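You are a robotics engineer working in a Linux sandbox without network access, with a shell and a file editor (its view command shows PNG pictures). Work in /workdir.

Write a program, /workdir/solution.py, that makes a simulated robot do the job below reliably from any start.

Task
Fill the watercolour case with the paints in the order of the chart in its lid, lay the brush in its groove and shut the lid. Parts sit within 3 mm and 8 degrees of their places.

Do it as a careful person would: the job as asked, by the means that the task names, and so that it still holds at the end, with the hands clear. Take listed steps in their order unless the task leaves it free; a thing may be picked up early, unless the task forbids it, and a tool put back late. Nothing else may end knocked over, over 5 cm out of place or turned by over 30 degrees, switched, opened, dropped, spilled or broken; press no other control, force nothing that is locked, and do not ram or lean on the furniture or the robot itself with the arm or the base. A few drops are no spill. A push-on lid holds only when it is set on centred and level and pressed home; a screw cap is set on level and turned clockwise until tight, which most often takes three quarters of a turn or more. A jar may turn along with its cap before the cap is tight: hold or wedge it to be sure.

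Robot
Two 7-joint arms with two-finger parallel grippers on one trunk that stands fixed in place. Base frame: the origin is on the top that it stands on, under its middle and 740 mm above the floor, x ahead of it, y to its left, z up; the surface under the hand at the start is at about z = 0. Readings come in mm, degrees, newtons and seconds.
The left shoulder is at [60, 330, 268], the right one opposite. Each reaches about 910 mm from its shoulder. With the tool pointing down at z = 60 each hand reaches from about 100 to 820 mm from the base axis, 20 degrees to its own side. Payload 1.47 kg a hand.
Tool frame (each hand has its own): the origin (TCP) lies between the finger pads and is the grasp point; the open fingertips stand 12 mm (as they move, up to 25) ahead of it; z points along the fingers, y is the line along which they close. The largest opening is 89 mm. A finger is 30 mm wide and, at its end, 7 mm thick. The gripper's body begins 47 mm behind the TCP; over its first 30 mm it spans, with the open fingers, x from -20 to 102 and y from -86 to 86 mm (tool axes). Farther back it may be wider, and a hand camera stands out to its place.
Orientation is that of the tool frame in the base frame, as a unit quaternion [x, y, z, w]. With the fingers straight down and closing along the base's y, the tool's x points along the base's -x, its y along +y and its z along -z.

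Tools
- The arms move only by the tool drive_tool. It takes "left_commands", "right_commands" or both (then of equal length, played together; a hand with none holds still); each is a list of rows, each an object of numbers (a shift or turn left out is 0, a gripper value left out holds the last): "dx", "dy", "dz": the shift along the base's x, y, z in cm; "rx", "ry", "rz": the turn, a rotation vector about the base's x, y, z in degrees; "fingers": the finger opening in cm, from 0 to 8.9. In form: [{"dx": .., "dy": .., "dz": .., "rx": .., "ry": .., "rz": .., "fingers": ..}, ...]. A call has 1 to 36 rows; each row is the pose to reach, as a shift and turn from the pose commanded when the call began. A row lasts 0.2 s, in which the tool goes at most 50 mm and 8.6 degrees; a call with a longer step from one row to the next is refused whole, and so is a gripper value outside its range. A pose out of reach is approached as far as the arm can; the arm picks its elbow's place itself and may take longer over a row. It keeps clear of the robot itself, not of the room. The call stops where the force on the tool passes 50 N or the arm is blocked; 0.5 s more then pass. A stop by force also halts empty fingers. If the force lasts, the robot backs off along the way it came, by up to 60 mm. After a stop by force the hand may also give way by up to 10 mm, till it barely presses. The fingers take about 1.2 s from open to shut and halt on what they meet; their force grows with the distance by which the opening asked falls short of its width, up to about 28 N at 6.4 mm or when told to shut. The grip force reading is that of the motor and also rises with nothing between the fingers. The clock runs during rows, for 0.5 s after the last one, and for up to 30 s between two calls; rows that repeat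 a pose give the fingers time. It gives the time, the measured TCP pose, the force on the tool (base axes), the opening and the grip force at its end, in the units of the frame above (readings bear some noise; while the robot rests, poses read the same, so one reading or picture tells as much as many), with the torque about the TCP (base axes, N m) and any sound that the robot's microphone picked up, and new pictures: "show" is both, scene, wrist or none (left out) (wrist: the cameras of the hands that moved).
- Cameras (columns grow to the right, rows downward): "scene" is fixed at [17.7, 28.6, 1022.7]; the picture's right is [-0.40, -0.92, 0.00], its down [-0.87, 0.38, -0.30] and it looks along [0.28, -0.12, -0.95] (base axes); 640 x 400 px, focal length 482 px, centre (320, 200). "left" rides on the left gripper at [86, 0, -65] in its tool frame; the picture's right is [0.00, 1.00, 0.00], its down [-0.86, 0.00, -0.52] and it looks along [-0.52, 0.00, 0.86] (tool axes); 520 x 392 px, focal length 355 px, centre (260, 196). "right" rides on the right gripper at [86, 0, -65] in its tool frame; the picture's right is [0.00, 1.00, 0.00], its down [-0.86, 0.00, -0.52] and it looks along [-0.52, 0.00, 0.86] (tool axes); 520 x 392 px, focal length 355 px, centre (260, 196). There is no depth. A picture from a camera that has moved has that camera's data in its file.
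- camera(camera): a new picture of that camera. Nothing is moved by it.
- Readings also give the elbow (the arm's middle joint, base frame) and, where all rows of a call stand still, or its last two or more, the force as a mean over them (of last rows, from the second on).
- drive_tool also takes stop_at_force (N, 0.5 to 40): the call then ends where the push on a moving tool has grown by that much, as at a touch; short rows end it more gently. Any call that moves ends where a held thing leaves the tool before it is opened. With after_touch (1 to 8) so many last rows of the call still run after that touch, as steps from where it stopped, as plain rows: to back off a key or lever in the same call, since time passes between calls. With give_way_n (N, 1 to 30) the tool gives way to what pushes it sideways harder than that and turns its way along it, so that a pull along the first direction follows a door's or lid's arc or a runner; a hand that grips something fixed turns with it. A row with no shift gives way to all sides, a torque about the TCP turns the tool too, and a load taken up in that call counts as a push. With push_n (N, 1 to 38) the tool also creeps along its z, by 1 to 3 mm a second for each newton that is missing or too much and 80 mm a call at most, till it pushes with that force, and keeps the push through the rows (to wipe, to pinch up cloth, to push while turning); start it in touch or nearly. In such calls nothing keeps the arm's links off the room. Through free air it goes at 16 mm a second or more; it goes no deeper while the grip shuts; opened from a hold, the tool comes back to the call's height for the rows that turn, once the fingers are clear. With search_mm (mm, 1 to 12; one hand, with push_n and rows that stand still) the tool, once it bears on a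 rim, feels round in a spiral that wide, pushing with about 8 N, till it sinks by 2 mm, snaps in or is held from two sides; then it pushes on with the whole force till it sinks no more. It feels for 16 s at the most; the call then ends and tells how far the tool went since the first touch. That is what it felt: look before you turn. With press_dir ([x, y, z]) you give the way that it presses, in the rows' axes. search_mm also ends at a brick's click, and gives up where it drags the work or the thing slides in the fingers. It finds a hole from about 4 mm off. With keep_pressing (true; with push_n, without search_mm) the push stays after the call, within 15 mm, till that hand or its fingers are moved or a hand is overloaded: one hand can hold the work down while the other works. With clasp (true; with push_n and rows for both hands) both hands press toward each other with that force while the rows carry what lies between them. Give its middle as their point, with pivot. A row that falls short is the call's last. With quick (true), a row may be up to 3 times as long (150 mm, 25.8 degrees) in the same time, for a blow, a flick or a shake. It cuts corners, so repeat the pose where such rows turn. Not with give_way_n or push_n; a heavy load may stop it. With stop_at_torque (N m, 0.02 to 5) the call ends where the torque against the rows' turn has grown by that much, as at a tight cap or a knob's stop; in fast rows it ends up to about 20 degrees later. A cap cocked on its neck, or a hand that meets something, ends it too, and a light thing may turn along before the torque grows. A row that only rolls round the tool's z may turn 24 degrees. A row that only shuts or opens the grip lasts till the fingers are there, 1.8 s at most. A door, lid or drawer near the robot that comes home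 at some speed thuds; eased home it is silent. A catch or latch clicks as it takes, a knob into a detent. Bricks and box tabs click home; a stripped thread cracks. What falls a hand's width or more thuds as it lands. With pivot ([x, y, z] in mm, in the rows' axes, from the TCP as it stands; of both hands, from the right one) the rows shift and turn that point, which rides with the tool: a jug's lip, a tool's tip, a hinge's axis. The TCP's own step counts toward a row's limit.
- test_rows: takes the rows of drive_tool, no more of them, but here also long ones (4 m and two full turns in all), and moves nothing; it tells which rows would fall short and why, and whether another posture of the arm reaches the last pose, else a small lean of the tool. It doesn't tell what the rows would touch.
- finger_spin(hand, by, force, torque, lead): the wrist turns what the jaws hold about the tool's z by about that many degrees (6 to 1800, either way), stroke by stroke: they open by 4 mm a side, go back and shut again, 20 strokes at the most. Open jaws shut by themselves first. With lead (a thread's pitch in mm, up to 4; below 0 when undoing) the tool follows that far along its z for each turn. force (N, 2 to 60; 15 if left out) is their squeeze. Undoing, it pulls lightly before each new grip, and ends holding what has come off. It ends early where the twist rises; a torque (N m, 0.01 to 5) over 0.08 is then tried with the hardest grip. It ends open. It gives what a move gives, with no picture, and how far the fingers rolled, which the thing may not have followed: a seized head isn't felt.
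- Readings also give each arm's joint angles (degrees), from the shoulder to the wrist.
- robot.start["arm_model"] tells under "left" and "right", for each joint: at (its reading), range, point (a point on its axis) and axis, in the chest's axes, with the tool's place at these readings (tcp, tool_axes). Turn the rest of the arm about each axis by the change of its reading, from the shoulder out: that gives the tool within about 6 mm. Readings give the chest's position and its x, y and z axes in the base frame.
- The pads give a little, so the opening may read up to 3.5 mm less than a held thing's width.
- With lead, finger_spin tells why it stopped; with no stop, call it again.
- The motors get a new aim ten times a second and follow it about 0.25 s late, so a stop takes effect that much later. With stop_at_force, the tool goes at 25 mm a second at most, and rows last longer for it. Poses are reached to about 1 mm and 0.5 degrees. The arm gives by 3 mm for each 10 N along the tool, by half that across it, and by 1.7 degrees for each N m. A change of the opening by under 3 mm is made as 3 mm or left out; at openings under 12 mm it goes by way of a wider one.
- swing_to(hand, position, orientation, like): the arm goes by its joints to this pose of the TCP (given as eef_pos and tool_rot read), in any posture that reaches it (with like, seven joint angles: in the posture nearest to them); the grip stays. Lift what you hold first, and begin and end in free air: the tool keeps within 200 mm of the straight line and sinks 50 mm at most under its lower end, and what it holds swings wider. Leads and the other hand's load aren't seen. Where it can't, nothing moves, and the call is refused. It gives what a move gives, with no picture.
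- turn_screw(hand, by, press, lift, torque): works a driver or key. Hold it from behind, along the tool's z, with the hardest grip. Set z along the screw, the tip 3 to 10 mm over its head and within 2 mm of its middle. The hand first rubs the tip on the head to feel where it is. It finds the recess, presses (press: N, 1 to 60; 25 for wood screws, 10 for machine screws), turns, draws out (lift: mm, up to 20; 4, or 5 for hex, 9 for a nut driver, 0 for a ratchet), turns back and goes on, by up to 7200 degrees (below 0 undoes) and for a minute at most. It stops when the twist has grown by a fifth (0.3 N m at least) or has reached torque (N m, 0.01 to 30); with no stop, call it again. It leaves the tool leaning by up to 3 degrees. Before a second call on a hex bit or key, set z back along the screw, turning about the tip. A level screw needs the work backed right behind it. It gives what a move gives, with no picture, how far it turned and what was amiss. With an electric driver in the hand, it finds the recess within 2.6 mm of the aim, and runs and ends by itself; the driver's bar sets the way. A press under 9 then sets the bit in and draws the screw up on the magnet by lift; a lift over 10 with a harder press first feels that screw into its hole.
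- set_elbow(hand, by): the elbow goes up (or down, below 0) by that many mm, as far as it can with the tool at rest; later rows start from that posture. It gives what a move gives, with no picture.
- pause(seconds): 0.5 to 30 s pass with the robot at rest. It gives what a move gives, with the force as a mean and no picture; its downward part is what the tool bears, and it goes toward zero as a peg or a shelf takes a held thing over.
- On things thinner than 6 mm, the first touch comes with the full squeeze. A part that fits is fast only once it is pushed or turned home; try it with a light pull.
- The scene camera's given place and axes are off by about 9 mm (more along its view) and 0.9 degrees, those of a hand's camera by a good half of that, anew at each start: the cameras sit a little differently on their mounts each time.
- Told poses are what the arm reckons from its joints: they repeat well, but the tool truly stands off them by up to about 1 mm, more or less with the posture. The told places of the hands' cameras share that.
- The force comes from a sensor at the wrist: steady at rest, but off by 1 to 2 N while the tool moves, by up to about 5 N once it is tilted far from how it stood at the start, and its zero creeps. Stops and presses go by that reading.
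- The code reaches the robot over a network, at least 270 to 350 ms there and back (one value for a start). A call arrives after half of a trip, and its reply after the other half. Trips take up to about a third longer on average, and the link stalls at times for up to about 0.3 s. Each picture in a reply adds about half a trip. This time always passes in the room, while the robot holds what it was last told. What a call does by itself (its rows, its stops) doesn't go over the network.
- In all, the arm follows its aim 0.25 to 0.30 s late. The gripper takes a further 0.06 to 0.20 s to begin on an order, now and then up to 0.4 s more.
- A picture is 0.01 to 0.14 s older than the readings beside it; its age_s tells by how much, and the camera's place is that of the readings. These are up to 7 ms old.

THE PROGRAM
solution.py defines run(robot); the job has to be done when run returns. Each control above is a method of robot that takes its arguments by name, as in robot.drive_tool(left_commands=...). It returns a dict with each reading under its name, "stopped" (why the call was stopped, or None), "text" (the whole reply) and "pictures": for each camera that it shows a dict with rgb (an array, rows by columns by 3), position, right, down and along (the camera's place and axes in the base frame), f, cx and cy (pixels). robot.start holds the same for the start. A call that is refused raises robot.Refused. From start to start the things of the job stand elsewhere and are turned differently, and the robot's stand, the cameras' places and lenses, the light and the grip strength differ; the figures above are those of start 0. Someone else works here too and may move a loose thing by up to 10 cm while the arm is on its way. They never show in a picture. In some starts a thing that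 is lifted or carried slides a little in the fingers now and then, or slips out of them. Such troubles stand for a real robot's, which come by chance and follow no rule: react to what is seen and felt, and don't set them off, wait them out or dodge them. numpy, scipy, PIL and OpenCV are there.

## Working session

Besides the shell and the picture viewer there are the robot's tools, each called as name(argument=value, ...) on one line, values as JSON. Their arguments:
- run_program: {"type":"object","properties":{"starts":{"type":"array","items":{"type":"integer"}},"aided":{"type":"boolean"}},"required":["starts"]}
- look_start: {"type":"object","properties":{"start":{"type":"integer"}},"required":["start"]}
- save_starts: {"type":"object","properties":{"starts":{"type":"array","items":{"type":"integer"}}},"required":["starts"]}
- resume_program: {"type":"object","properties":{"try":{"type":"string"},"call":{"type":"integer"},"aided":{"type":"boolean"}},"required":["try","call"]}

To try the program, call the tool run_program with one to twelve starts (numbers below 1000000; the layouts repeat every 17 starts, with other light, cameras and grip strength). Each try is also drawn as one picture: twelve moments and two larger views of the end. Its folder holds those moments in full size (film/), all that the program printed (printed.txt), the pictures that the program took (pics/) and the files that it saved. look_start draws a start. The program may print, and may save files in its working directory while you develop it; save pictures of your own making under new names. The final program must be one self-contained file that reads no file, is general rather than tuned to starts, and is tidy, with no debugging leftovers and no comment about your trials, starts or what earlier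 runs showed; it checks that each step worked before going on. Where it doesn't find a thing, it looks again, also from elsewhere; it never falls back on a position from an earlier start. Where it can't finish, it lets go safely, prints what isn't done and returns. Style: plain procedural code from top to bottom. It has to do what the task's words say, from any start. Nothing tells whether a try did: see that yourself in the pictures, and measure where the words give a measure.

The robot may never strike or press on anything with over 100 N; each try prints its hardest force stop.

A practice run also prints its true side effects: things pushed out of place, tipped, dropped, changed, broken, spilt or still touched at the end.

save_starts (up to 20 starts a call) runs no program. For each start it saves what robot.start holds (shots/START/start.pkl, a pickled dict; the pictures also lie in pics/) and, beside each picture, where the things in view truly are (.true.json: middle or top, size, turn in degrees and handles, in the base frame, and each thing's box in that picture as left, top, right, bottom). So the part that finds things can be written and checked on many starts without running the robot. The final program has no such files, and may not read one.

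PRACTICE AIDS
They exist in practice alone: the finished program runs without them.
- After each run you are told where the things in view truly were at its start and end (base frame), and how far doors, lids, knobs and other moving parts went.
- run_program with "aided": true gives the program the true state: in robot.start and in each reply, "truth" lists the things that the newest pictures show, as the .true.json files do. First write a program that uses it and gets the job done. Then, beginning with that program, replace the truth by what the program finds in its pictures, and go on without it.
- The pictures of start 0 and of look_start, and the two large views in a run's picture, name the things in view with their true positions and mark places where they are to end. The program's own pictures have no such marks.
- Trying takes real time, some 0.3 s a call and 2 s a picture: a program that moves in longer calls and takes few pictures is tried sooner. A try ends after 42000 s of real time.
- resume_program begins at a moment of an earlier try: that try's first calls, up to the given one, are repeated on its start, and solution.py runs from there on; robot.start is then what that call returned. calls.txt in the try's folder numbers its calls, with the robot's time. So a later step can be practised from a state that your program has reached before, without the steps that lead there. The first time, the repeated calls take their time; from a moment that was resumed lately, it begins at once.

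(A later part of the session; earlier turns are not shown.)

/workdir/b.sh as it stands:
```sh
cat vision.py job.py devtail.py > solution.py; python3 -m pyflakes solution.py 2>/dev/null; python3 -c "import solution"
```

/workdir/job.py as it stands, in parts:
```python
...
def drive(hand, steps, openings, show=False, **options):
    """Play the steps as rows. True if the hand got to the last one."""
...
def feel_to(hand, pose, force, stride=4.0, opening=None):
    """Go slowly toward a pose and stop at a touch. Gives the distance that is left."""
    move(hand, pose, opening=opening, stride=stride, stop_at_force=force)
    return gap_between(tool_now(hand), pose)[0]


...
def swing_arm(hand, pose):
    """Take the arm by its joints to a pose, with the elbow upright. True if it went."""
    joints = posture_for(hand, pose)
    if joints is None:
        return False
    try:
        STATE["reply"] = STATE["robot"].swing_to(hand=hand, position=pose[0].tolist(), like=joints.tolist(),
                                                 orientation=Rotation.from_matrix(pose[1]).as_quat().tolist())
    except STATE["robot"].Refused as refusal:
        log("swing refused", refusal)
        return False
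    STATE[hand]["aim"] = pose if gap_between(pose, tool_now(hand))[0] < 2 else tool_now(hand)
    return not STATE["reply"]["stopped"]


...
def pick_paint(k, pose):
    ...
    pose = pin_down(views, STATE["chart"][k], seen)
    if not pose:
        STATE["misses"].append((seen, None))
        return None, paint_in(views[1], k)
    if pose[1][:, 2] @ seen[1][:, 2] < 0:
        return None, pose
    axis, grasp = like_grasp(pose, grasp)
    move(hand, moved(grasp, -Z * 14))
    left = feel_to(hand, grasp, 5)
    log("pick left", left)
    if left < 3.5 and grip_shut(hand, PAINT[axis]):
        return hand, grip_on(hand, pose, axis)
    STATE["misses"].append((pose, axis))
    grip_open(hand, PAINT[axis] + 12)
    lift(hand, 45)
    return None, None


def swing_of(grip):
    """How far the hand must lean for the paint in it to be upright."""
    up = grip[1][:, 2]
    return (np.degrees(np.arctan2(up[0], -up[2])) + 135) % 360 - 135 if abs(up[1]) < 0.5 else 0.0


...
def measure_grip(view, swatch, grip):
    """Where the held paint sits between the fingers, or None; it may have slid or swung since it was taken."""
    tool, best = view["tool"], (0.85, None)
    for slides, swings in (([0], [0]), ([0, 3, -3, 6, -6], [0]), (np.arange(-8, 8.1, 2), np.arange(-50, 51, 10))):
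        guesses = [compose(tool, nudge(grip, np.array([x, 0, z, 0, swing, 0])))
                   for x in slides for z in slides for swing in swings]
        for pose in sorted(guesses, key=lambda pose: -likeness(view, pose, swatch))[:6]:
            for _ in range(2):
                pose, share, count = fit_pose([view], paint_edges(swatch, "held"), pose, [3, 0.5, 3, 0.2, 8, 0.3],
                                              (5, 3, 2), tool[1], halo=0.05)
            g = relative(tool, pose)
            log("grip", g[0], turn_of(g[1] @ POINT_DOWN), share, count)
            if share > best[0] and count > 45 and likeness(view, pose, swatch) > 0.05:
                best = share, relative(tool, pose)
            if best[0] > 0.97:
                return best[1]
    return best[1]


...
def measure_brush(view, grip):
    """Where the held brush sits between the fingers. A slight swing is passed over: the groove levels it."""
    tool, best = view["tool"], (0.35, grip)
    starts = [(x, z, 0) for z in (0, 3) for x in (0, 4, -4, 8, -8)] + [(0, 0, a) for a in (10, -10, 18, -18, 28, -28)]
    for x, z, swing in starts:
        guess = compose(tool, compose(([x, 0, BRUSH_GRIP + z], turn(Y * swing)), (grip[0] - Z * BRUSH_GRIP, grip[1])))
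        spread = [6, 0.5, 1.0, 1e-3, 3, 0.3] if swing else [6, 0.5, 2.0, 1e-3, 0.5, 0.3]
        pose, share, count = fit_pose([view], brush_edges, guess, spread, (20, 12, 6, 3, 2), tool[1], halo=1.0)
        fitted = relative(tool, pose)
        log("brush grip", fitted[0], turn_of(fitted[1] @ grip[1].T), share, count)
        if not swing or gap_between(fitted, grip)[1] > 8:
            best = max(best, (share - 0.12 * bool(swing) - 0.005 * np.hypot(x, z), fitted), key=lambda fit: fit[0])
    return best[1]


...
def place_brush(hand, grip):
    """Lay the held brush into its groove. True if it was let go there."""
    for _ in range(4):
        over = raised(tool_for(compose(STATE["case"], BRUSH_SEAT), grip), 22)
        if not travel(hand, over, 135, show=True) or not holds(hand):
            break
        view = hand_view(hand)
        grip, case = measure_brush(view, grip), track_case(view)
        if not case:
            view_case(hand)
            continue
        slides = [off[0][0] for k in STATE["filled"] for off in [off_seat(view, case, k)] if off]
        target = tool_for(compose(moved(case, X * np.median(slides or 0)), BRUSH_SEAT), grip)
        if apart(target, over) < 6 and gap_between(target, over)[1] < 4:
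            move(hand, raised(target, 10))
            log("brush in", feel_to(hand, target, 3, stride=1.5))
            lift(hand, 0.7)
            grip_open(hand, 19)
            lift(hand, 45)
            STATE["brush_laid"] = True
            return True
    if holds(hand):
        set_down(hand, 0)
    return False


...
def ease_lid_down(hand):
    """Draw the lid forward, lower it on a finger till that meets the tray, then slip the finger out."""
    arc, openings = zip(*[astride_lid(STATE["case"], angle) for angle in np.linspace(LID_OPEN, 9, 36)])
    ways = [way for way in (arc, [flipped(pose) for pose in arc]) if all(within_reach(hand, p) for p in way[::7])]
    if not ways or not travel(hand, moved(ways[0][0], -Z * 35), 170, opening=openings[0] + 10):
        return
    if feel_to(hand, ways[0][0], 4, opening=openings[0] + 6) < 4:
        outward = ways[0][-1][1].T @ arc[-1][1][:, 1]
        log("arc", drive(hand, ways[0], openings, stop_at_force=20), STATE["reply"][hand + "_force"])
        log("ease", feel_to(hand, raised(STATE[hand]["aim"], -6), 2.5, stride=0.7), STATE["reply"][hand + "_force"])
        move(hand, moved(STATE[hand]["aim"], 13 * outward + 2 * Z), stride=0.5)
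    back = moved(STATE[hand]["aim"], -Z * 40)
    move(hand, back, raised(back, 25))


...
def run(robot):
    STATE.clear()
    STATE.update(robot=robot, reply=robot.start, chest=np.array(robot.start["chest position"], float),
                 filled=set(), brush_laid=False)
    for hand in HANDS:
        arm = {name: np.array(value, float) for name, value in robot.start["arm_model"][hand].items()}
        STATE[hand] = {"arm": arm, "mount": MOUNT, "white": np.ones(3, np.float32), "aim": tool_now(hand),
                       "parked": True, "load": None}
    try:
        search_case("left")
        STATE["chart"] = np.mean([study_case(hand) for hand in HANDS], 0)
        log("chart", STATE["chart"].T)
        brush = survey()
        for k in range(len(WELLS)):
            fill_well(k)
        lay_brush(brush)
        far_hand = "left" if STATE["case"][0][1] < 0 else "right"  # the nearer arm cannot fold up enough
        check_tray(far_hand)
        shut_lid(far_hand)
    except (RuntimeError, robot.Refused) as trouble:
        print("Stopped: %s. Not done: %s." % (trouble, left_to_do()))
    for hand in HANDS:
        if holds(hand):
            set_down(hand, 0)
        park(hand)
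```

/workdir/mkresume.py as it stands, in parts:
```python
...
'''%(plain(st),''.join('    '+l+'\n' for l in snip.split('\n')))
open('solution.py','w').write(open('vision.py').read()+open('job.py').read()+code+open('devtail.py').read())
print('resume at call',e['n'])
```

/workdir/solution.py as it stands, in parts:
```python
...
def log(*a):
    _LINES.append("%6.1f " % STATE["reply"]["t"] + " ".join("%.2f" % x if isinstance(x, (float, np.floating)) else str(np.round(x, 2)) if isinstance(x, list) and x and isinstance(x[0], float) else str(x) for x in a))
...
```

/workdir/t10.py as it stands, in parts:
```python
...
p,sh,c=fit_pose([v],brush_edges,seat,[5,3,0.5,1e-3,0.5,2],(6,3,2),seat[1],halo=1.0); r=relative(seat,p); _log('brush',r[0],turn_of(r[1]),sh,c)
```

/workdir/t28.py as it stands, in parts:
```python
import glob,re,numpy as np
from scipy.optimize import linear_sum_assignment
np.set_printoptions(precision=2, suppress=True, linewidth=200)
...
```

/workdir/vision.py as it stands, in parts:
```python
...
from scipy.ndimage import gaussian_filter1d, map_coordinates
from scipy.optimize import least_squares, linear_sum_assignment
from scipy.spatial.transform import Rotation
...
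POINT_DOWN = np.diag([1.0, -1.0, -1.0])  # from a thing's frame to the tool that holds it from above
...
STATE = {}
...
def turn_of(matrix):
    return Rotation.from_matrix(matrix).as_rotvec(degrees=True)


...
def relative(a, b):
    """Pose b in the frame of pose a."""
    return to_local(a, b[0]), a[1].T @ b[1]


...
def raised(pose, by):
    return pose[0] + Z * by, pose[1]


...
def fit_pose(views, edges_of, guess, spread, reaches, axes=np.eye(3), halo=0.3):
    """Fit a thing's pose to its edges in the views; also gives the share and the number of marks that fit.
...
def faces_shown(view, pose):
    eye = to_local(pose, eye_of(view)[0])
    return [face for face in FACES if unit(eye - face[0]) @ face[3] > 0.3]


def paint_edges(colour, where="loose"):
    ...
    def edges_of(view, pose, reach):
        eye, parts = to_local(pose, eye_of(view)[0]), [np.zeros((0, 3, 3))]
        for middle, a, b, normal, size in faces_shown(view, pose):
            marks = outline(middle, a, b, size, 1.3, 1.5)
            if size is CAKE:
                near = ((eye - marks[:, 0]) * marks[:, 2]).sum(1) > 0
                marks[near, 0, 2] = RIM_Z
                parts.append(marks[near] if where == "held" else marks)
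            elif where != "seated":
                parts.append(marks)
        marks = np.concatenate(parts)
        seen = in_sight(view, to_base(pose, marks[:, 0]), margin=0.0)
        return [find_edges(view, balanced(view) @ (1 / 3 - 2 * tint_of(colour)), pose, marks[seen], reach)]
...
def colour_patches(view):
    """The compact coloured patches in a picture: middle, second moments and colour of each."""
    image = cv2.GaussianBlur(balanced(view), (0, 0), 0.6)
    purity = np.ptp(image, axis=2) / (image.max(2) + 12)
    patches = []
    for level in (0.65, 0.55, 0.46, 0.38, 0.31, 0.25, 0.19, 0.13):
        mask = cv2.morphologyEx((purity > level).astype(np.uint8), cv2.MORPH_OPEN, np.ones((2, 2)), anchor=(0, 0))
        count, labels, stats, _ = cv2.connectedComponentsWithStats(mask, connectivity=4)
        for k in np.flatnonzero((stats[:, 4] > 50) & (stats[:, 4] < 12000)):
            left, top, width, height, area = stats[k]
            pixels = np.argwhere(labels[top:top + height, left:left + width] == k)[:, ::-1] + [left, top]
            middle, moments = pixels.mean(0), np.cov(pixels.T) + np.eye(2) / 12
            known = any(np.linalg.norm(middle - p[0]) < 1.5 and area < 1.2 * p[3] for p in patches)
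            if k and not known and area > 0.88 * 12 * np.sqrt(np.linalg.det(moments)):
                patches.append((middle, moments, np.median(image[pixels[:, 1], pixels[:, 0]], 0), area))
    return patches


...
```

```bash
cd /workdir; sed -i 's/13 \* outward + 2 \* Z), stride=0.5)/13 * outward), stride=0.5)/' job.py; sh b.sh; for d in 031_start18 031_start26 032_start25 032_start50 032_start30; do echo == $d; grep -E "HUNT|SET DOWN|SEARCH|STOPPED|thud" runs/$d/log.txt | cut -c1-200; done; echo; grep -hE "^ *[0-9.]+ grip " runs/032_start*/log.txt | awk '{print $(NF-1)}' | sort -n | uniq -c | tr '\n' ' '; echo; grep -h "brush sits" runs/03[12]_start*/log.txt | awk '{print $NF}' | sort -n | head -5 | tr '\n' ' ';  grep -h "brush sits" runs/03[12]_start*/log.txt | tr -d '[]' | awk '{print ($4<0?-$4:$4)}' | sort -n | tail -4 | tr '\n' ' '; grep -h "brush sits" runs/03[12]_start*/log.txt | tr -d '[]' | awk '{print ($5<0?-$5:$5)}' | sort -n | tail -4 | tr '\n' ' '; echo; grep -h "calibrated" runs/03[12]_start*/log.txt | sed 's/.*\[//; s/\]//' | tr ' ' '\n' | grep . | sort -n | head -5 | tr '\n' ' '; echo; grep -hE " sits [0-9] " runs/03[12]_start*/log.txt | tr -d '[]' | awk '{m=$4; if (NF>4 && $5<m) m=$5; print m, $3, NF-3}' | sort -n | tail -8
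```

```text
== 031_start18
 219.1 HUNT paint 4 [ 393.54 -404.69   12.8 ]
 380.2    ! call 179 drive_tool ['heard: thud', 'right q [  9 -30 -27 149 -15  58  73]']
== 031_start26
 331.3    ! call 159 drive_tool ['stopped in row 5 (right hand): the held thing left the tool; the commanded pose is now the measured one', 'STOPPED stopped in row 5 (right hand): the held thing left 
 333.0 HUNT the brush [ 262.6 -333.5  135.3]
 399.2    ! call 188 drive_tool ['heard: thud']
== 032_start25
 226.8    ! call 111 drive_tool ['stopped in row 6 (right hand): the held thing left the tool; the commanded pose is now the measured one', 'STOPPED stopped in row 6 (right hand): the held thing left 
 228.7 HUNT paint 4 [ 297.93 -404.81   36.5 ]
 416.7    ! call 200 drive_tool ['heard: thud']
== 032_start50
 145.6    ! call 68 drive_tool ['stopped in row 6 (left hand): the held thing left the tool; the commanded pose is now the measured one', 'STOPPED stopped in row 6 (left hand): the held thing left the
 147.6 HUNT paint 1 [250.55 387.84  36.9 ]
 463.3    ! call 225 drive_tool ['heard: thud']
== 032_start30
 280.5 SEARCH [-0.16 -1.79  1.73] [ 1.8  0.3 -0.6]
 398.5    ! call 188 drive_tool ['heard: thud']

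      1 0.88       1 0.95      11 0.96       1 0.97       1 0.99      94 1.00 
0.67 0.67 0.69 0.71 0.73 1.44 1.5 1.79 2.08 0.7 0.72 0.75 0.86 
0.95 0.95 0.96 0.96 0.96 
1.56 5 1
1.56 5 2
1.58 5 2
1.61 5 2
1.63 5 2
1.7 5 2
1.75 5 2
1.75 5 2
```

```bash
cd /workdir; cp job.py job_v8.py; cp vision.py vision_v8.py; python3 - <<'EOF'
s=open('job.py').read()
def rep(a,b):
    global s
    assert s.count(a)==1,a
    s=s.replace(a,b)
rep('''    except STATE["robot"].Refused as refusal:
        log("swing refused", refusal)
''','''    except STATE["robot"].Refused:
        log("swing refused")
''')
rep('''            log("brush in", feel_to(hand, target, 3, stride=1.5))
''','''            feel_to(hand, target, 3, stride=1.5)
''')
rep('''        log("arc", drive(hand, ways[0], openings, stop_at_force=20), STATE["reply"][hand + "_force"])
        log("ease", feel_to(hand, raised(STATE[hand]["aim"], -6), 2.5, stride=0.7), STATE["reply"][hand + "_force"])
''','''        drive(hand, ways[0], openings, stop_at_force=20)
        feel_to(hand, raised(STATE[hand]["aim"], -6), 2.5, stride=0.7)
        log("ease", STATE["reply"][hand + "_force"])
''')
rep('''            g = relative(tool, pose)
            log("grip", g[0], turn_of(g[1] @ POINT_DOWN), share, count)
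''','''            log("grip", relative(tool, pose)[0], swing_of(relative(tool, pose)), share, count)
''')
rep('''    left = feel_to(hand, grasp, 5)
    log("pick left", left)
    if left < 3.5 and''','''    if feel_to(hand, grasp, 5) < 3.5 and''')
rep('''    left = feel_to(hand, grasp, 5)
    log("brush left", left)
    if left < 6 and''','''    if feel_to(hand, grasp, 5) < 6 and''')
rep('''        pose, share, count = fit_pose([view], brush_edges, guess, spread, (20, 12, 6, 3, 2), tool[1], halo=1.0)
''','''        pose, share, _ = fit_pose([view], brush_edges, guess, spread, (20, 12, 6, 3, 2), tool[1], halo=1.0)
''')
rep('turn_of(fitted[1] @ grip[1].T), share, count)','turn_of(fitted[1] @ grip[1].T), share)')
rep('''    except (RuntimeError, robot.Refused) as trouble:''','''    except Exception as trouble:''')
open('job.py','w').write(s)
EOF
cat > final.py <<'EOF'
import ast,re
src=open('vision.py').read()+open('job.py').read()
lines=src.split('\n'); drop=set()
for n in ast.walk(ast.parse(src)):
    if isinstance(n,ast.Expr) and isinstance(n.value,ast.Call) and getattr(n.value.func,'id','')=='log':
        calls={getattr(c.func,'id',getattr(c.func,'attr','')) for c in ast.walk(n) if isinstance(c,ast.Call)}
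        assert not calls & {'drive','move','feel_to','travel','lift','look_at'}, lines[n.lineno-1]
        drop|=set(range(n.lineno-1,n.end_lineno))
out='\n'.join(l for i,l in enumerate(lines) if i not in drop)
assert 'log(' not in out.replace('np.log(','')
open('solution.py','w').write(out)
tree=ast.parse(out)
used={n.id for n in ast.walk(tree) if isinstance(n,ast.Name) and isinstance(n.ctx,ast.Load)}
for n in tree.body:
    names=[n.name] if isinstance(n,ast.FunctionDef) else [t.id for t in ast.walk(n) if isinstance(t,ast.Name) and isinstance(t.ctx,ast.Store)] if isinstance(n,ast.Assign) else [a.asname or a.name for a in n.names] if isinstance(n,(ast.Import,ast.ImportFrom)) else []
    for x in names:
        if x not in used and x!='run': print('unused global',x)
    if isinstance(n,ast.FunctionDef):
        st={t.id for t in ast.walk(n) if isinstance(t,ast.Name) and isinstance(t.ctx,ast.Store)}|{a.arg for a in n.args.args}
        ld={t.id for t in ast.walk(n) if isinstance(t,ast.Name) and isinstance(t.ctx,ast.Load)}
        if st-ld-{'_'}: print('unused in',n.name,st-ld)
for i,l in enumerate(out.split('\n')):
    if len(l)>120: print('long',i+1,len(l))
print(len(out.split('\n')),'lines')
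EOF
python3 final.py; python3 -c "import solution"; sed -n '/finding things/,$p' solution.py | head -330
```

```text
unused global least_squares
unused in paint_edges {'normal'}
unused in colour_patches {'_', 'count'}
long 1083 121
1460 lines
# ---------------------------------------------------------------- finding things

def search_case(hand):
    """Look for the case with the scene camera, then from above with a hand. Sets its rough pose."""
    score, pose = spot_case(view_of(STATE["robot"].camera(camera="scene"), "scene"))
    spots = [pose[0]] if score > 0.4 else []
    spots += [np.array([x, y, TRAY_TOP]) for x in (300, 220) for y in (0, 150 * SIDE[hand], -150 * SIDE[hand])]
    for spot in spots:
        STATE["case"] = spot, turn(Z * -90)
        if "chart" not in STATE:
            STATE["middle"] = spot
        view = look_at(hand, spot, distance=360)
        score, pose = spot_case(view) if view else (0, None)
        if score > 0.55:
            STATE["case"] = fit_pose([view], case_edges, pose, [9, 9, 1e-3, 1e-3, 1e-3, 3], (5, 3))[0]
            return
    give_up("the case was not found")


def study_case(hand):
    """View the case from several sides to calibrate the hand's camera. Gives the chart's colours."""
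    for least_share in (0.82, 0.72, 0.62):
        case, along = STATE["case"], lengthwise(hand)
        facing = heading(-case[1][:, 1])
        looks = (((0, 45, 45), facing, 265, 3), ((0, -40, 0), facing, 250, 20),
                 ((0, -10, 0), along, 300, 0), ((0, -20, 0), along, 230, 0))
        views = [view for point, *way in looks for view in [look_at(hand, to_base(case, point), *way)] if view]
        score, pose = spot_case(views[0]) if len(views) > 2 else (0, None)
        if score > 0.5 and apart(pose, case) < 30:
            pose = calibrate(hand, views, pose)
            shares = [fit_pose([view], case_edges, pose, [0.5, 0.5, 0.5, 0.1, 0.1, 0.2], (2,))[1] for view in views]
            note_white(views[0], pose)
            readings = [[read_swatch(view, pose, k) for view in views] for k in range(len(WELLS))]
            readings = [[colour for colour in colours if colour is not None] for colours in readings]
            if min(shares) > least_share and all(readings):
                STATE["case"], STATE["middle"] = pose, pose[0]
                return [colours[0] for colours in readings]
        search_case(hand)
    give_up("the case could not be measured")


def track_case(view):
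    """The case's pose in this view if it is about where it was, else None."""
    fits = [fit_pose([view], case_edges, STATE["case"], [5, 5, 1, 0.15, 0.15, 3], reaches)
            for reaches in ((4, 3, 2), (14, 8, 4, 3, 2))]
    pose, share, count = max(fits, key=lambda fit: fit[1])
    if share < 0.6 or count < 20:
        return None
    STATE["case"] = np.r_[pose[0][:2], TRAY_TOP], turn(Z * heading(pose[1][:, 0]))
    return pose[0], STATE["case"][1]


def view_case(hand, facing=False):
    """Look at the case afresh, along it or facing it, wherever it stands now; gives the view."""
    for _ in range(3):
        view = look_at(hand, STATE["case"][0], 180 if facing else lengthwise(hand), distance=260)
        if view:
            score, pose = spot_case(view)
            if score > 0.45 and apart(pose, STATE["case"]) > 8:
                STATE["case"] = pose
            if track_case(view):
                return view
        search_case(hand)
    give_up("the case was lost")


def look_over_tray(hand):
    """Two looks at the tray from different sides: each a view, and the case's pose as that view shows it."""
    views = [view_case(hand, facing) for facing in (True, False)]
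    return [(view, fit_pose([view], case_edges, STATE["case"], [5, 5, 3, 1, 1, 3], (6, 4, 2))[0]) for view in views]


def views_round(near=None, aslant=False):
    """Views of the table all round the case, those about a point first; aslant, the things' sides show too."""
    middle = STATE["case"][0]
    spots = [middle + [x, y, 0] for x, ys in ((40, (255, -255)), (0, (0,)), (-90, (200, -200)), (130, (200, -200)),
                                              (20, (390, -390)), (-110, (0,))) for y in ys]
    steep, slanted = [(180, 290, 12)], [(angle, 250, -8) for angle in (180, -90, 90)] * aslant
    looks = []
    if near is not None:
        spots.sort(key=lambda spot: np.linalg.norm(spot - near))
        looks = [(np.r_[near[:2], TRAY_TOP], way) for way in steep + slanted]
    looks += [(spot, way) for way in steep + slanted[:2] for spot in spots]
    for spot, (angle, *way) in looks:
        hand = hands_for(spot)[0]
        view = look_at(hand, spot, angle, *way) or look_at(hand, spot, -90, *way)
        if view:
            yield view


def survey():
    """Note where the paint for each swatch lies, and the spare paints. Gives the brush's pose if that is seen."""
    paints, brush, chart = [], None, STATE["chart"]
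    for count, view in enumerate(views_round(), 1):
        for paint in spot_paints(view, STATE["case"]):
            others = [p for p in paints if apart(p["pose"], paint["pose"]) > 16]
            if all(p["worth"] < paint["worth"] for p in paints if apart(p["pose"], paint["pose"]) <= 16):
                paints = others + [paint]
        brush = brush or spot_brush(view, STATE["case"])
        gaps = np.array([[colour_gap(p["colour"], swatch) for p in paints] for swatch in chart]).reshape(len(chart), -1)
        pairs = [(k, j) for k, j in zip(*linear_sum_assignment(np.minimum(gaps, MATCH))) if gaps[k, j] < MATCH]
        STATE["places"] = {k: paints[j]["pose"] for k, j in pairs}
        STATE["spares"] = [p for j, p in enumerate(paints) if j not in dict(pairs).values() and gaps[:, j].min() > SURE]
        if count >= 2 and sum(gaps[pair] < SURE for pair in pairs) == len(chart):
            break
    return brush


def is_another(paint, k):
    """Whether a paint is not the one for swatch k, by its colour or by the place where it lies."""
    pose, spares = paint["pose"], STATE["spares"]
    gaps = [colour_gap(paint["colour"], colour) for colour in [*STATE["chart"], *(p["colour"] for p in spares)]]
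    known = [*STATE["places"].items(), *enumerate((p["pose"] for p in spares), len(WELLS))]
    seats = [compose(STATE["case"], PAINT_SEATS[j]) for j in STATE["filled"]]
    return (gaps[k] > min(MATCH, min(gaps) + 0.6)
            or any(apart(pose, seat) < 7 and pose[0][2] < seat[0][2] + 10 for seat in seats)
            or any(apart(pose, place) < (10 if is_upright(pose) else 28) and gaps[j] < gaps[k] + 1.5
                   for j, place in known))


def paint_in(view, k, expected=None):
    """The pose of the paint in this view that goes with swatch k, or None."""
    found = []
    for paint in spot_paints(view, STATE["case"], STATE["chart"][k]):
        pose = paint["pose"]
        doubt = colour_gap(paint["colour"], STATE["chart"][k]) + (not is_upright(pose)) - min(paint["worth"], 30) / 15
        doubt += sum(1 if axis is None else 0.5 for miss, axis in STATE["misses"] if apart(pose, miss) < 12)
        if doubt < MATCH and not is_another(paint, k):
            found.append((doubt - 2 * bool(expected and apart(pose, expected) < 15), pose))
    return min(found, key=lambda item: item[0])[1] if found else None


def hunt(find, near, what, aslant=False):
    """Look round until find(view) gives a pose."""
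    for view in views_round(near, aslant):
        pose = find(view)
        if pose:
            return pose
    give_up(what + " was not found")


# ---------------------------------------------------------------- the paints into their wells

def grasps_for(pose):
    """The ways to take a paint from above, the best first: which of its axes the fingers close along, and the tool's
    pose. A paint that has tipped over is best taken with the hand leaning toward its cake, so as to right it later."""
    grasps = []
    for axis in (1, 0, 2):
        if abs(pose[1][2, axis]) < 0.6:
            first = (heading(pose[1][:, axis]) + 90) % 180 - 180
            for angle in (first, first + 180):
                to_cake = turn(Z * angle)[:, 0] @ pose[1][:, 2]
                rights = not is_upright(pose) and axis != 2 and to_cake > -0.5
                for lean in (-20, 0)[not rights:]:
                    tool = moved(pointing_down(pose[0], angle, lean), -Z * PAINT_GRIP)
                    grasps.append((not rights, axis, tool))
    return [grasp[1:] for grasp in sorted(grasps, key=lambda grasp: grasp[0])]


def like_grasp(pose, tool):
    """Of the ways to take a paint, the one nearest to that tool pose."""
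    return min(grasps_for(pose), key=lambda grasp: gap_between(grasp[1], tool)[1])


def pick_paint(k, pose):
    """Take the paint for swatch k. Gives the hand and the grip; or None and the paint's pose if it is seen elsewhere."""
    margin = -5 if over_tray(STATE["case"], pose[0]) else 3  # there the fingers' links fit into the lid's hollow
    grasps = [(axis, tool) for axis, tool in grasps_for(pose)
              if clears_lid([tool, moved(tool, -Z * 30)], PAINT[axis] + 12, margin)]
    grasps.sort(key=lambda grasp: sum(axis == grasp[0] for miss, axis in STATE["misses"] if apart(pose, miss) < 12))
    for hand, (axis, grasp) in [(h, g) for g in grasps for h in hands_for(pose[0])]:
        first = moved(pointing_down(pose[0] + Z * (PAINT_GRIP + 85), heading(grasp[1][:, 0])), -X * 40)
        if within_reach(hand, grasp) and travel(hand, first, 110, opening=60, show=True):
            break
    else:
        STATE["misses"].append((pose, None))
        return None, None
    views = [hand_view(hand)]
    seen = paint_in(views[0], k, pose) or pose
    if seen[1][:, 2] @ pose[1][:, 2] < 0:
        seen = turned_over(seen)
    if apart(seen, pose) > 15 or seen[1][:, 2] @ pose[1][:, 2] < 0.5:
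        return None, seen
    axis, grasp = like_grasp(seen, grasp)
    move(hand, moved(grasp, -Z * 32), opening=PAINT[axis] + 12, show=True)
    views.append(hand_view(hand))
    pose = pin_down(views, STATE["chart"][k], seen)
    if not pose:
        STATE["misses"].append((seen, None))
        return None, paint_in(views[1], k)
    if pose[1][:, 2] @ seen[1][:, 2] < 0:
        return None, pose
    axis, grasp = like_grasp(pose, grasp)
    move(hand, moved(grasp, -Z * 14))
    if feel_to(hand, grasp, 5) < 3.5 and grip_shut(hand, PAINT[axis]):
        return hand, grip_on(hand, pose, axis)
    STATE["misses"].append((pose, axis))
    grip_open(hand, PAINT[axis] + 12)
    lift(hand, 45)
    return None, None


def swing_of(grip):
    """How far the hand must lean for the paint in it to be upright."""
    up = grip[1][:, 2]
    return (np.degrees(np.arctan2(up[0], -up[2])) + 135) % 360 - 135 if abs(up[1]) < 0.5 else 0.0


def fits_well(grip):
    """Whether a paint held like this can go into a well: by its ends, about upright, and in the fingers' middle."""
    return abs(grip[1][1, 1]) > 0.9 and abs(swing_of(grip)) < 18 and abs(grip[0][0]) < 2.5


def measure_grip(view, swatch, grip):
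    """Where the held paint sits between the fingers, or None; it may have slid or swung since it was taken."""
    tool, best = view["tool"], (0.85, None)
    for slides, swings in (([0], [0]), ([0, 3, -3, 6, -6], [0]), (np.arange(-8, 8.1, 2), np.arange(-50, 51, 10))):
        guesses = [compose(tool, nudge(grip, np.array([x, 0, z, 0, swing, 0])))
                   for x in slides for z in slides for swing in swings]
        for pose in sorted(guesses, key=lambda pose: -likeness(view, pose, swatch))[:6]:
            for _ in range(2):
                pose, share, count = fit_pose([view], paint_edges(swatch, "held"), pose, [3, 0.5, 3, 0.2, 8, 0.3],
                                              (5, 3, 2), tool[1], halo=0.05)
            if share > best[0] and count > 45 and likeness(view, pose, swatch) > 0.05:
                best = share, relative(tool, pose)
            if best[0] > 0.97:
                return best[1]
    return best[1]


def set_down(hand, lean):
    """Put what the hand holds on a bare place, with the hand leaning that far, and away from the walls."""
    near = STATE["case"][0] + [0, 240 * SIDE[hand], 0]
    view, way_back = look_at(hand, near, distance=240), []
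    if view and holds(hand):
        angles = np.array([70, 45, 95]) * SIDE[hand] if lean > 15 else (-90, 90)
        for spot, angle in [(spot * [1, 1, 0] + Z * 3, angle) for spot in bare_spots(view, near) for angle in angles]:
            half, full = (moved(pointing_down(spot, angle, part * lean), -Z * PAINT_GRIP) for part in (0.5, 1))
            if within_reach(hand, half, MOST_FOLD - 6) and clears_lid([full], 44, 15):
                if not travel(hand, raised(half, 50), 130):
                    continue
                way_back = [raised(half, 60), pointing_down(spot + Z * 100, angle)]
                move(hand, raised(full, 35), stop_at_force=10)
                feel_to(hand, full, 3)
                break
    if holds(hand) and tool_now(hand)[0][2] > 60:
        feel_to(hand, at_height(STATE[hand]["aim"], 20), 3, stride=5)
    grip_open(hand, opening_now(hand) + 14)
    back = moved(STATE[hand]["aim"], -Z * 25)
    move(hand, back, raised(back, 25), *way_back)


def off_seat(view, case, k):
    """The pose, relative to its seat, in which a view shows the paint for swatch k; None if it is not about there."""
    seat, edges_of = compose(case, PAINT_SEATS[k]), paint_edges(STATE["chart"][k], "seated")
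    pose, share, _ = fit_pose([view], edges_of, seat, [3, 3, 0.3, 0.5, 0.5, 4], (5, 3, 2))
    return relative(seat, pose) if share > 0.7 else None


def paint_sits(looks, k):
    """Whether the looks show the paint for swatch k down in its well."""
    gaps = []
    for view, case in looks:
        off = off_seat(view, case, k)
        if not off or np.linalg.norm(off[0]) > 2 or np.linalg.norm(turn_of(off[1])) > 5:
            return False
        gaps.append(colour_gap(colour_of(view, compose(compose(case, PAINT_SEATS[k]), off)), STATE["chart"][k]))
    return min(gaps) < MATCH


def lower_into_well(hand, target, search):
    """Lower the held paint till it bears. Gives how far above the well's bottom that is."""
    move(hand, raised(target, 9))
    feel_to(hand, raised(target, -2.5), 5, stride=1.5)
    if search and holds(hand) and 2 < tool_now(hand)[0][2] - target[0][2] < 8:
        drive(hand, [STATE[hand]["aim"]] * 2, [None] * 2, push_n=4, search_mm=2, press_dir=[0, 0, -1])
    return tool_now(hand)[0][2] - target[0][2]


def place_paint(hand, k, grip):
    """Set the held paint into well k. True if it is seen to sit there; else it is put down, or it has fallen."""
    swatch = STATE["chart"][k]
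    if grip[1][0, 0] < 0:
        grip = flipped(grip)
    if not within_reach(hand, tool_for(compose(STATE["case"], PAINT_SEATS[k]), grip)):
        grip = flipped(grip)
    for attempt in range(7):
        if not fits_well(grip):
            break
        over = raised(tool_for(compose(STATE["case"], PAINT_SEATS[k]), grip), 19)
        if not travel(hand, over, 82, show=True) or not holds(hand):
            break
        view = hand_view(hand)
        measured, case = measure_grip(view, swatch, grip), track_case(view)
        if not measured:
            break
        grip = measured
        if not case:
            view_case(hand)
            continue
        target = tool_for(compose(case, PAINT_SEATS[k]), grip)
        if apart(target, over) > 8 or not fits_well(grip):
            continue
        height = lower_into_well(hand, target, attempt >= 2)
        if height > 8:
            break
        if height < 2:
            grip_open(hand, 38)
            lift(hand, 45, show=True)
            view = hand_view(hand)
            STATE["filled"].add(k)
            if paint_sits([(view, track_case(view) or case)], k) or paint_sits(look_over_tray(hand), k):
                return True
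            STATE["filled"].discard(k)
            return False
    if holds(hand):
        set_down(hand, np.clip(swing_of(grip), -20, 50))
    return False


def fill_well(k):
    pose, STATE["misses"] = STATE["places"].pop(k, None), []
    near = compose(STATE["case"], PAINT_SEATS[k])[0]
    for _ in range(14):
        pose = pose or hunt(lambda view: paint_in(view, k), near, "paint %d" % (k + 1), aslant=True)
        hand, result = pick_paint(k, pose)
        if not hand:
            near, pose = pose[0], result
        elif place_paint(hand, k, result):
            return
```

```bash
cd /workdir; python3 - <<'EOF'
s=open('vision.py').read()
def rep(a,b):
    global s
    assert s.count(a)==1,a
    s=s.replace(a,b)
rep('import least_squares, linear_sum_assignment','import linear_sum_assignment')
rep('for middle, a, b, normal, size in faces_shown(view, pose):','for middle, a, b, _, size in faces_shown(view, pose):')
rep('count, labels, stats, _ = cv2','_, labels, stats, _ = cv2')
open('vision.py','w').write(s)
s=open('job.py').read()
rep('''Gives the hand and the grip; or None and the paint's pose if it is seen elsewhere."""''','''Gives the hand and the grip; or None and its pose, if it is seen elsewhere."""''')
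open('job.py','w').write(s)
EOF
python3 final.py; python3 -c "import solution"; sed -n '/^def fill_well/,$p' solution.py | tail -n +14; grep -n "#" solution.py | grep -v "# -----"; md5sum solution.py
```

```text
1460 lines


# ---------------------------------------------------------------- the brush into its groove

def brush_grasp(pose, end, slide, roll):
    """The tool pose for the brush with the camera over that end, the hand slid along it and rolled about it."""
    hold = to_base(pose, X * (BRUSH_HOLD_X[end] + slide))
    tool = pointing_down(hold, heading(pose[1][:, 0]) + 180 * (end == "butt"))
    return moved((tool[0], tool[1] @ turn(X * roll)), -Z * BRUSH_GRIP)


def pick_brush(pose):
    """Take the brush by its handle. Gives the hand and the grip; or None and its pose, if that is known.

    Where a finger has met something, the next try is at another place on the handle and with less of an opening.
    """
    seat, misses = compose(STATE["case"], BRUSH_SEAT), len(STATE["misses"])
    slide, opening = (0, 0, -25, 20, -40)[misses % 5], 18 if misses else 26
    for hand, style in [(hand, (end, slide, roll)) for hand in hands_for(pose[0]) for end in ("tip", "butt")
                        for roll in (0, 7, -7, 14, -14, 22, -22)]:
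        grasp = brush_grasp(pose, *style)
        if (within_reach(hand, grasp, MOST_FOLD - 2) and within_reach(hand, brush_grasp(seat, *style[:2], 0))
                and travel(hand, moved(grasp, (15, 30 * np.sign(grasp[1][0, 1]), -110)), 130, 70, show=True)):
            break
    else:
        return None, None
    views = [hand_view(hand)]
    seen = spot_brush(views[0], STATE["case"]) or pose
    if apart(seen, pose) > 15 or gap_between(brush_grasp(seen, *style), grasp)[1] > 15:
        return None, seen
    move(hand, moved(brush_grasp(seen, *style), (10, 0, -45)), opening=60, show=True)
    views.append(hand_view(hand))
    pose, share, _ = fit_pose(views, brush_edges, seen, [5, 5, 10, 1e-3, 4, 3], (14, 8, 4, 2), seen[1], halo=1.0)
    if share < 0.55:
        return None, None
    grasp = brush_grasp(pose, *style)
    move(hand, moved(grasp, -Z * 16), opening=opening)
    if feel_to(hand, grasp, 5) < 6 and grip_shut(hand, 2 * BRUSH_RADIUS):
        return hand, grip_on(hand, pose, 1)
    STATE["misses"].append((pose, 1))
    grip_open(hand, opening)
    lift(hand, 45)
    return None, pose


def measure_brush(view, grip):
    """Where the held brush sits between the fingers. A slight swing is passed over: the groove levels it."""
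    tool, best = view["tool"], (0.35, grip)
    starts = [(x, z, 0) for z in (0, 3) for x in (0, 4, -4, 8, -8)] + [(0, 0, a) for a in (10, -10, 18, -18, 28, -28)]
    for x, z, swing in starts:
        guess = compose(tool, compose(([x, 0, BRUSH_GRIP + z], turn(Y * swing)), (grip[0] - Z * BRUSH_GRIP, grip[1])))
        spread = [6, 0.5, 1.0, 1e-3, 3, 0.3] if swing else [6, 0.5, 2.0, 1e-3, 0.5, 0.3]
        pose, share, _ = fit_pose([view], brush_edges, guess, spread, (20, 12, 6, 3, 2), tool[1], halo=1.0)
        fitted = relative(tool, pose)
        if not swing or gap_between(fitted, grip)[1] > 8:
            best = max(best, (share - 0.12 * bool(swing) - 0.005 * np.hypot(x, z), fitted), key=lambda fit: fit[0])
    return best[1]


def brush_sits(looks):
    """Whether the looks show the brush down in its groove."""
    for view, case in looks:
        seat = compose(case, BRUSH_SEAT)
        pose, share, _ = fit_pose([view], brush_edges, seat, [5, 3, 0.3, 1e-3, 0.3, 2], (8, 4, 2), seat[1], halo=1.0)
        x, y, _ = to_local(seat, pose[0])
        if share < 0.5 or abs(x) > 2.9 or abs(y) > 1.7 or gap_between(seat, pose)[1] > 2:
            return False
    return True


def place_brush(hand, grip):
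    """Lay the held brush into its groove. True if it was let go there."""
    for _ in range(4):
        over = raised(tool_for(compose(STATE["case"], BRUSH_SEAT), grip), 22)
        if not travel(hand, over, 135, show=True) or not holds(hand):
            break
        view = hand_view(hand)
        grip, case = measure_brush(view, grip), track_case(view)
        if not case:
            view_case(hand)
            continue
        slides = [off[0][0] for k in STATE["filled"] for off in [off_seat(view, case, k)] if off]
        target = tool_for(compose(moved(case, X * np.median(slides or 0)), BRUSH_SEAT), grip)
        if apart(target, over) < 6 and gap_between(target, over)[1] < 4:
            move(hand, raised(target, 10))
            feel_to(hand, target, 3, stride=1.5)
            lift(hand, 0.7)
            grip_open(hand, 19)
            lift(hand, 45)
            STATE["brush_laid"] = True
            return True
    if holds(hand):
        set_down(hand, 0)
    return False


def lay_brush(pose):
    near, STATE["misses"] = STATE["case"][0], []
    for _ in range(12):
        pose = pose or hunt(lambda view: spot_brush(view, STATE["case"]), near, "the brush")
        hand, result = pick_brush(pose)
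        if not hand:
            near, pose = pose[0], result
        elif place_brush(hand, result):
            return
        else:
            near, pose, STATE["misses"] = tool_now(hand)[0], None, []
    give_up("the brush could not be laid in")


def check_tray(hand):
    """Look at the filled tray from two sides, and set right whatever does not sit in its place."""
    for _ in range(3):
        looks = look_over_tray(hand)
        amiss = [k for k in range(len(WELLS)) if not paint_sits(looks, k)]
        STATE["brush_laid"] = brush_sits(looks)
        if not amiss and STATE["brush_laid"]:
            return
        STATE["filled"] -= set(amiss)
        for k in amiss:
            fill_well(k)
        if not STATE["brush_laid"]:
            lay_brush(None)
    give_up("not everything sits in its place")


# ---------------------------------------------------------------- the lid

def astride_lid(case, angle):
    """The tool pose and opening with one finger under the lid's free edge and the other loosely behind it.

    The edge is taken toward the robot's middle, where the wrist has most room between the shoulders.
    """
    aside = np.clip(to_local(case, case[0] * [1, 0, 1])[0], -55, 55)
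    lean = np.clip(90 - angle, -15, 35)
    slant = np.radians(abs(90 - angle - lean))
    opening = LID_THICKNESS / np.cos(slant) + 12 * np.tan(slant) + 9
    axes = case[1] @ turn(X * lean) @ POINT_DOWN
    edge = to_base(lid_pose(case, angle), (aside, -LID_LENGTH - 1, 0))
    slack, depth = np.interp(angle, [40, 90], [0.5, 4]), np.interp(angle, [10, 60], [10, 14])
    return (edge - axes @ [0, opening / 2 - slack, tip_reach(opening) - depth], axes), opening


def ease_lid_down(hand):
    """Draw the lid forward, lower it on a finger till that meets the tray, then slip the finger out."""
    arc, openings = zip(*[astride_lid(STATE["case"], angle) for angle in np.linspace(LID_OPEN, 9, 36)])
    ways = [way for way in (arc, [flipped(pose) for pose in arc]) if all(within_reach(hand, p) for p in way[::7])]
    if not ways or not travel(hand, moved(ways[0][0], -Z * 35), 170, opening=openings[0] + 10):
        return
    if feel_to(hand, ways[0][0], 4, opening=openings[0] + 6) < 4:
        outward = ways[0][-1][1].T @ arc[-1][1][:, 1]
        drive(hand, ways[0], openings, stop_at_force=20)
        feel_to(hand, raised(STATE[hand]["aim"], -6), 2.5, stride=0.7)
        move(hand, moved(STATE[hand]["aim"], 13 * outward), stride=0.5)
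    back = moved(STATE[hand]["aim"], -Z * 40)
    move(hand, back, raised(back, 25))


def press_lid(hand):
    """Press on the lid's top. True if it stands at the height of a shut lid."""
    top = pointing_down(to_base(STATE["case"], (0, -28, LID_TOP + tip_reach(20))), lengthwise(hand))
    if not any(travel(hand, raised(top, 30), 100, opening=20) for _ in range(3)):
        return False
    feel_to(hand, raised(top, -5), 8, stride=2.5)
    height = tool_now(hand)[0][2] - top[0][2]
    lift(hand, 60, show=True)
    return abs(height) < 2.5


def shut_lid(first_hand):
    for hand in (first_hand, first_hand, OTHER[first_hand]):
        ease_lid_down(hand)
        if press_lid(hand):
            return
        view_case(hand)
    give_up("the lid would not shut")


# ---------------------------------------------------------------- the job

def left_to_do():
    things = ["paint %d" % (k + 1) for k in range(len(WELLS)) if k not in STATE["filled"]]
    return ", ".join(things + ["the brush"] * (not STATE["brush_laid"]) + ["the lid"])


def run(robot):
    STATE.clear()
    STATE.update(robot=robot, reply=robot.start, chest=np.array(robot.start["chest position"], float),
                 filled=set(), brush_laid=False)
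    for hand in HANDS:
        arm = {name: np.array(value, float) for name, value in robot.start["arm_model"][hand].items()}
        STATE[hand] = {"arm": arm, "mount": MOUNT, "white": np.ones(3, np.float32), "aim": tool_now(hand),
                       "parked": True, "load": None}
    try:
        search_case("left")
        STATE["chart"] = np.mean([study_case(hand) for hand in HANDS], 0)
        brush = survey()
        for k in range(len(WELLS)):
            fill_well(k)
        lay_brush(brush)
        far_hand = "left" if STATE["case"][0][1] < 0 else "right"  # the nearer arm cannot fold up enough
        check_tray(far_hand)
        shut_lid(far_hand)
    except Exception as trouble:
        print("Stopped: %s. Not done: %s." % (trouble, left_to_do()))
    for hand in HANDS:
        if holds(hand):
            set_down(hand, 0)
        park(hand)
17:POINT_DOWN = np.diag([1.0, -1.0, -1.0])  # from a thing's frame to the tool that holds it from above
39:PAINT_GRIP, BRUSH_GRIP = 24.0, 21.5  # how far the TCP stands above the middle of what it holds
40:BRUSH_HOLD_X = {"tip": -14.0, "butt": 0.0}  # where it is held, by the end that the camera is over
43:SURE, MATCH = 2.0, 3.0  # the colour_gap below which a paint surely is a swatch's, and below which it can be
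44:MOST_FOLD = 179.0  # the elbow's stop; by swinging the elbow aside the arm reaches a little nearer still
398:# A paint's coloured faces: middle, the axes that span them, normal, size.
400:# How a paint can rest: upright, on a side, on an end, upside down.
1084:    margin = -5 if over_tray(STATE["case"], pose[0]) else 3  # there the fingers' links fit into the lid's hollow
1451:        far_hand = "left" if STATE["case"][0][1] < 0 else "right"  # the nearer arm cannot fold up enough
315fdfc4018ae24cd34c111605d86641  solution.py
```

```bash
cd /workdir; sed -i 's/    lift(hand, 60, show=True)/    lift(hand, 60)/' job.py; python3 final.py; python3 -c "import solution"; cp solution.py final_v1.py; md5sum solution.py
```

```text
1460 lines
6399dbde3fe0005d87297df30a42cccb  solution.py
```

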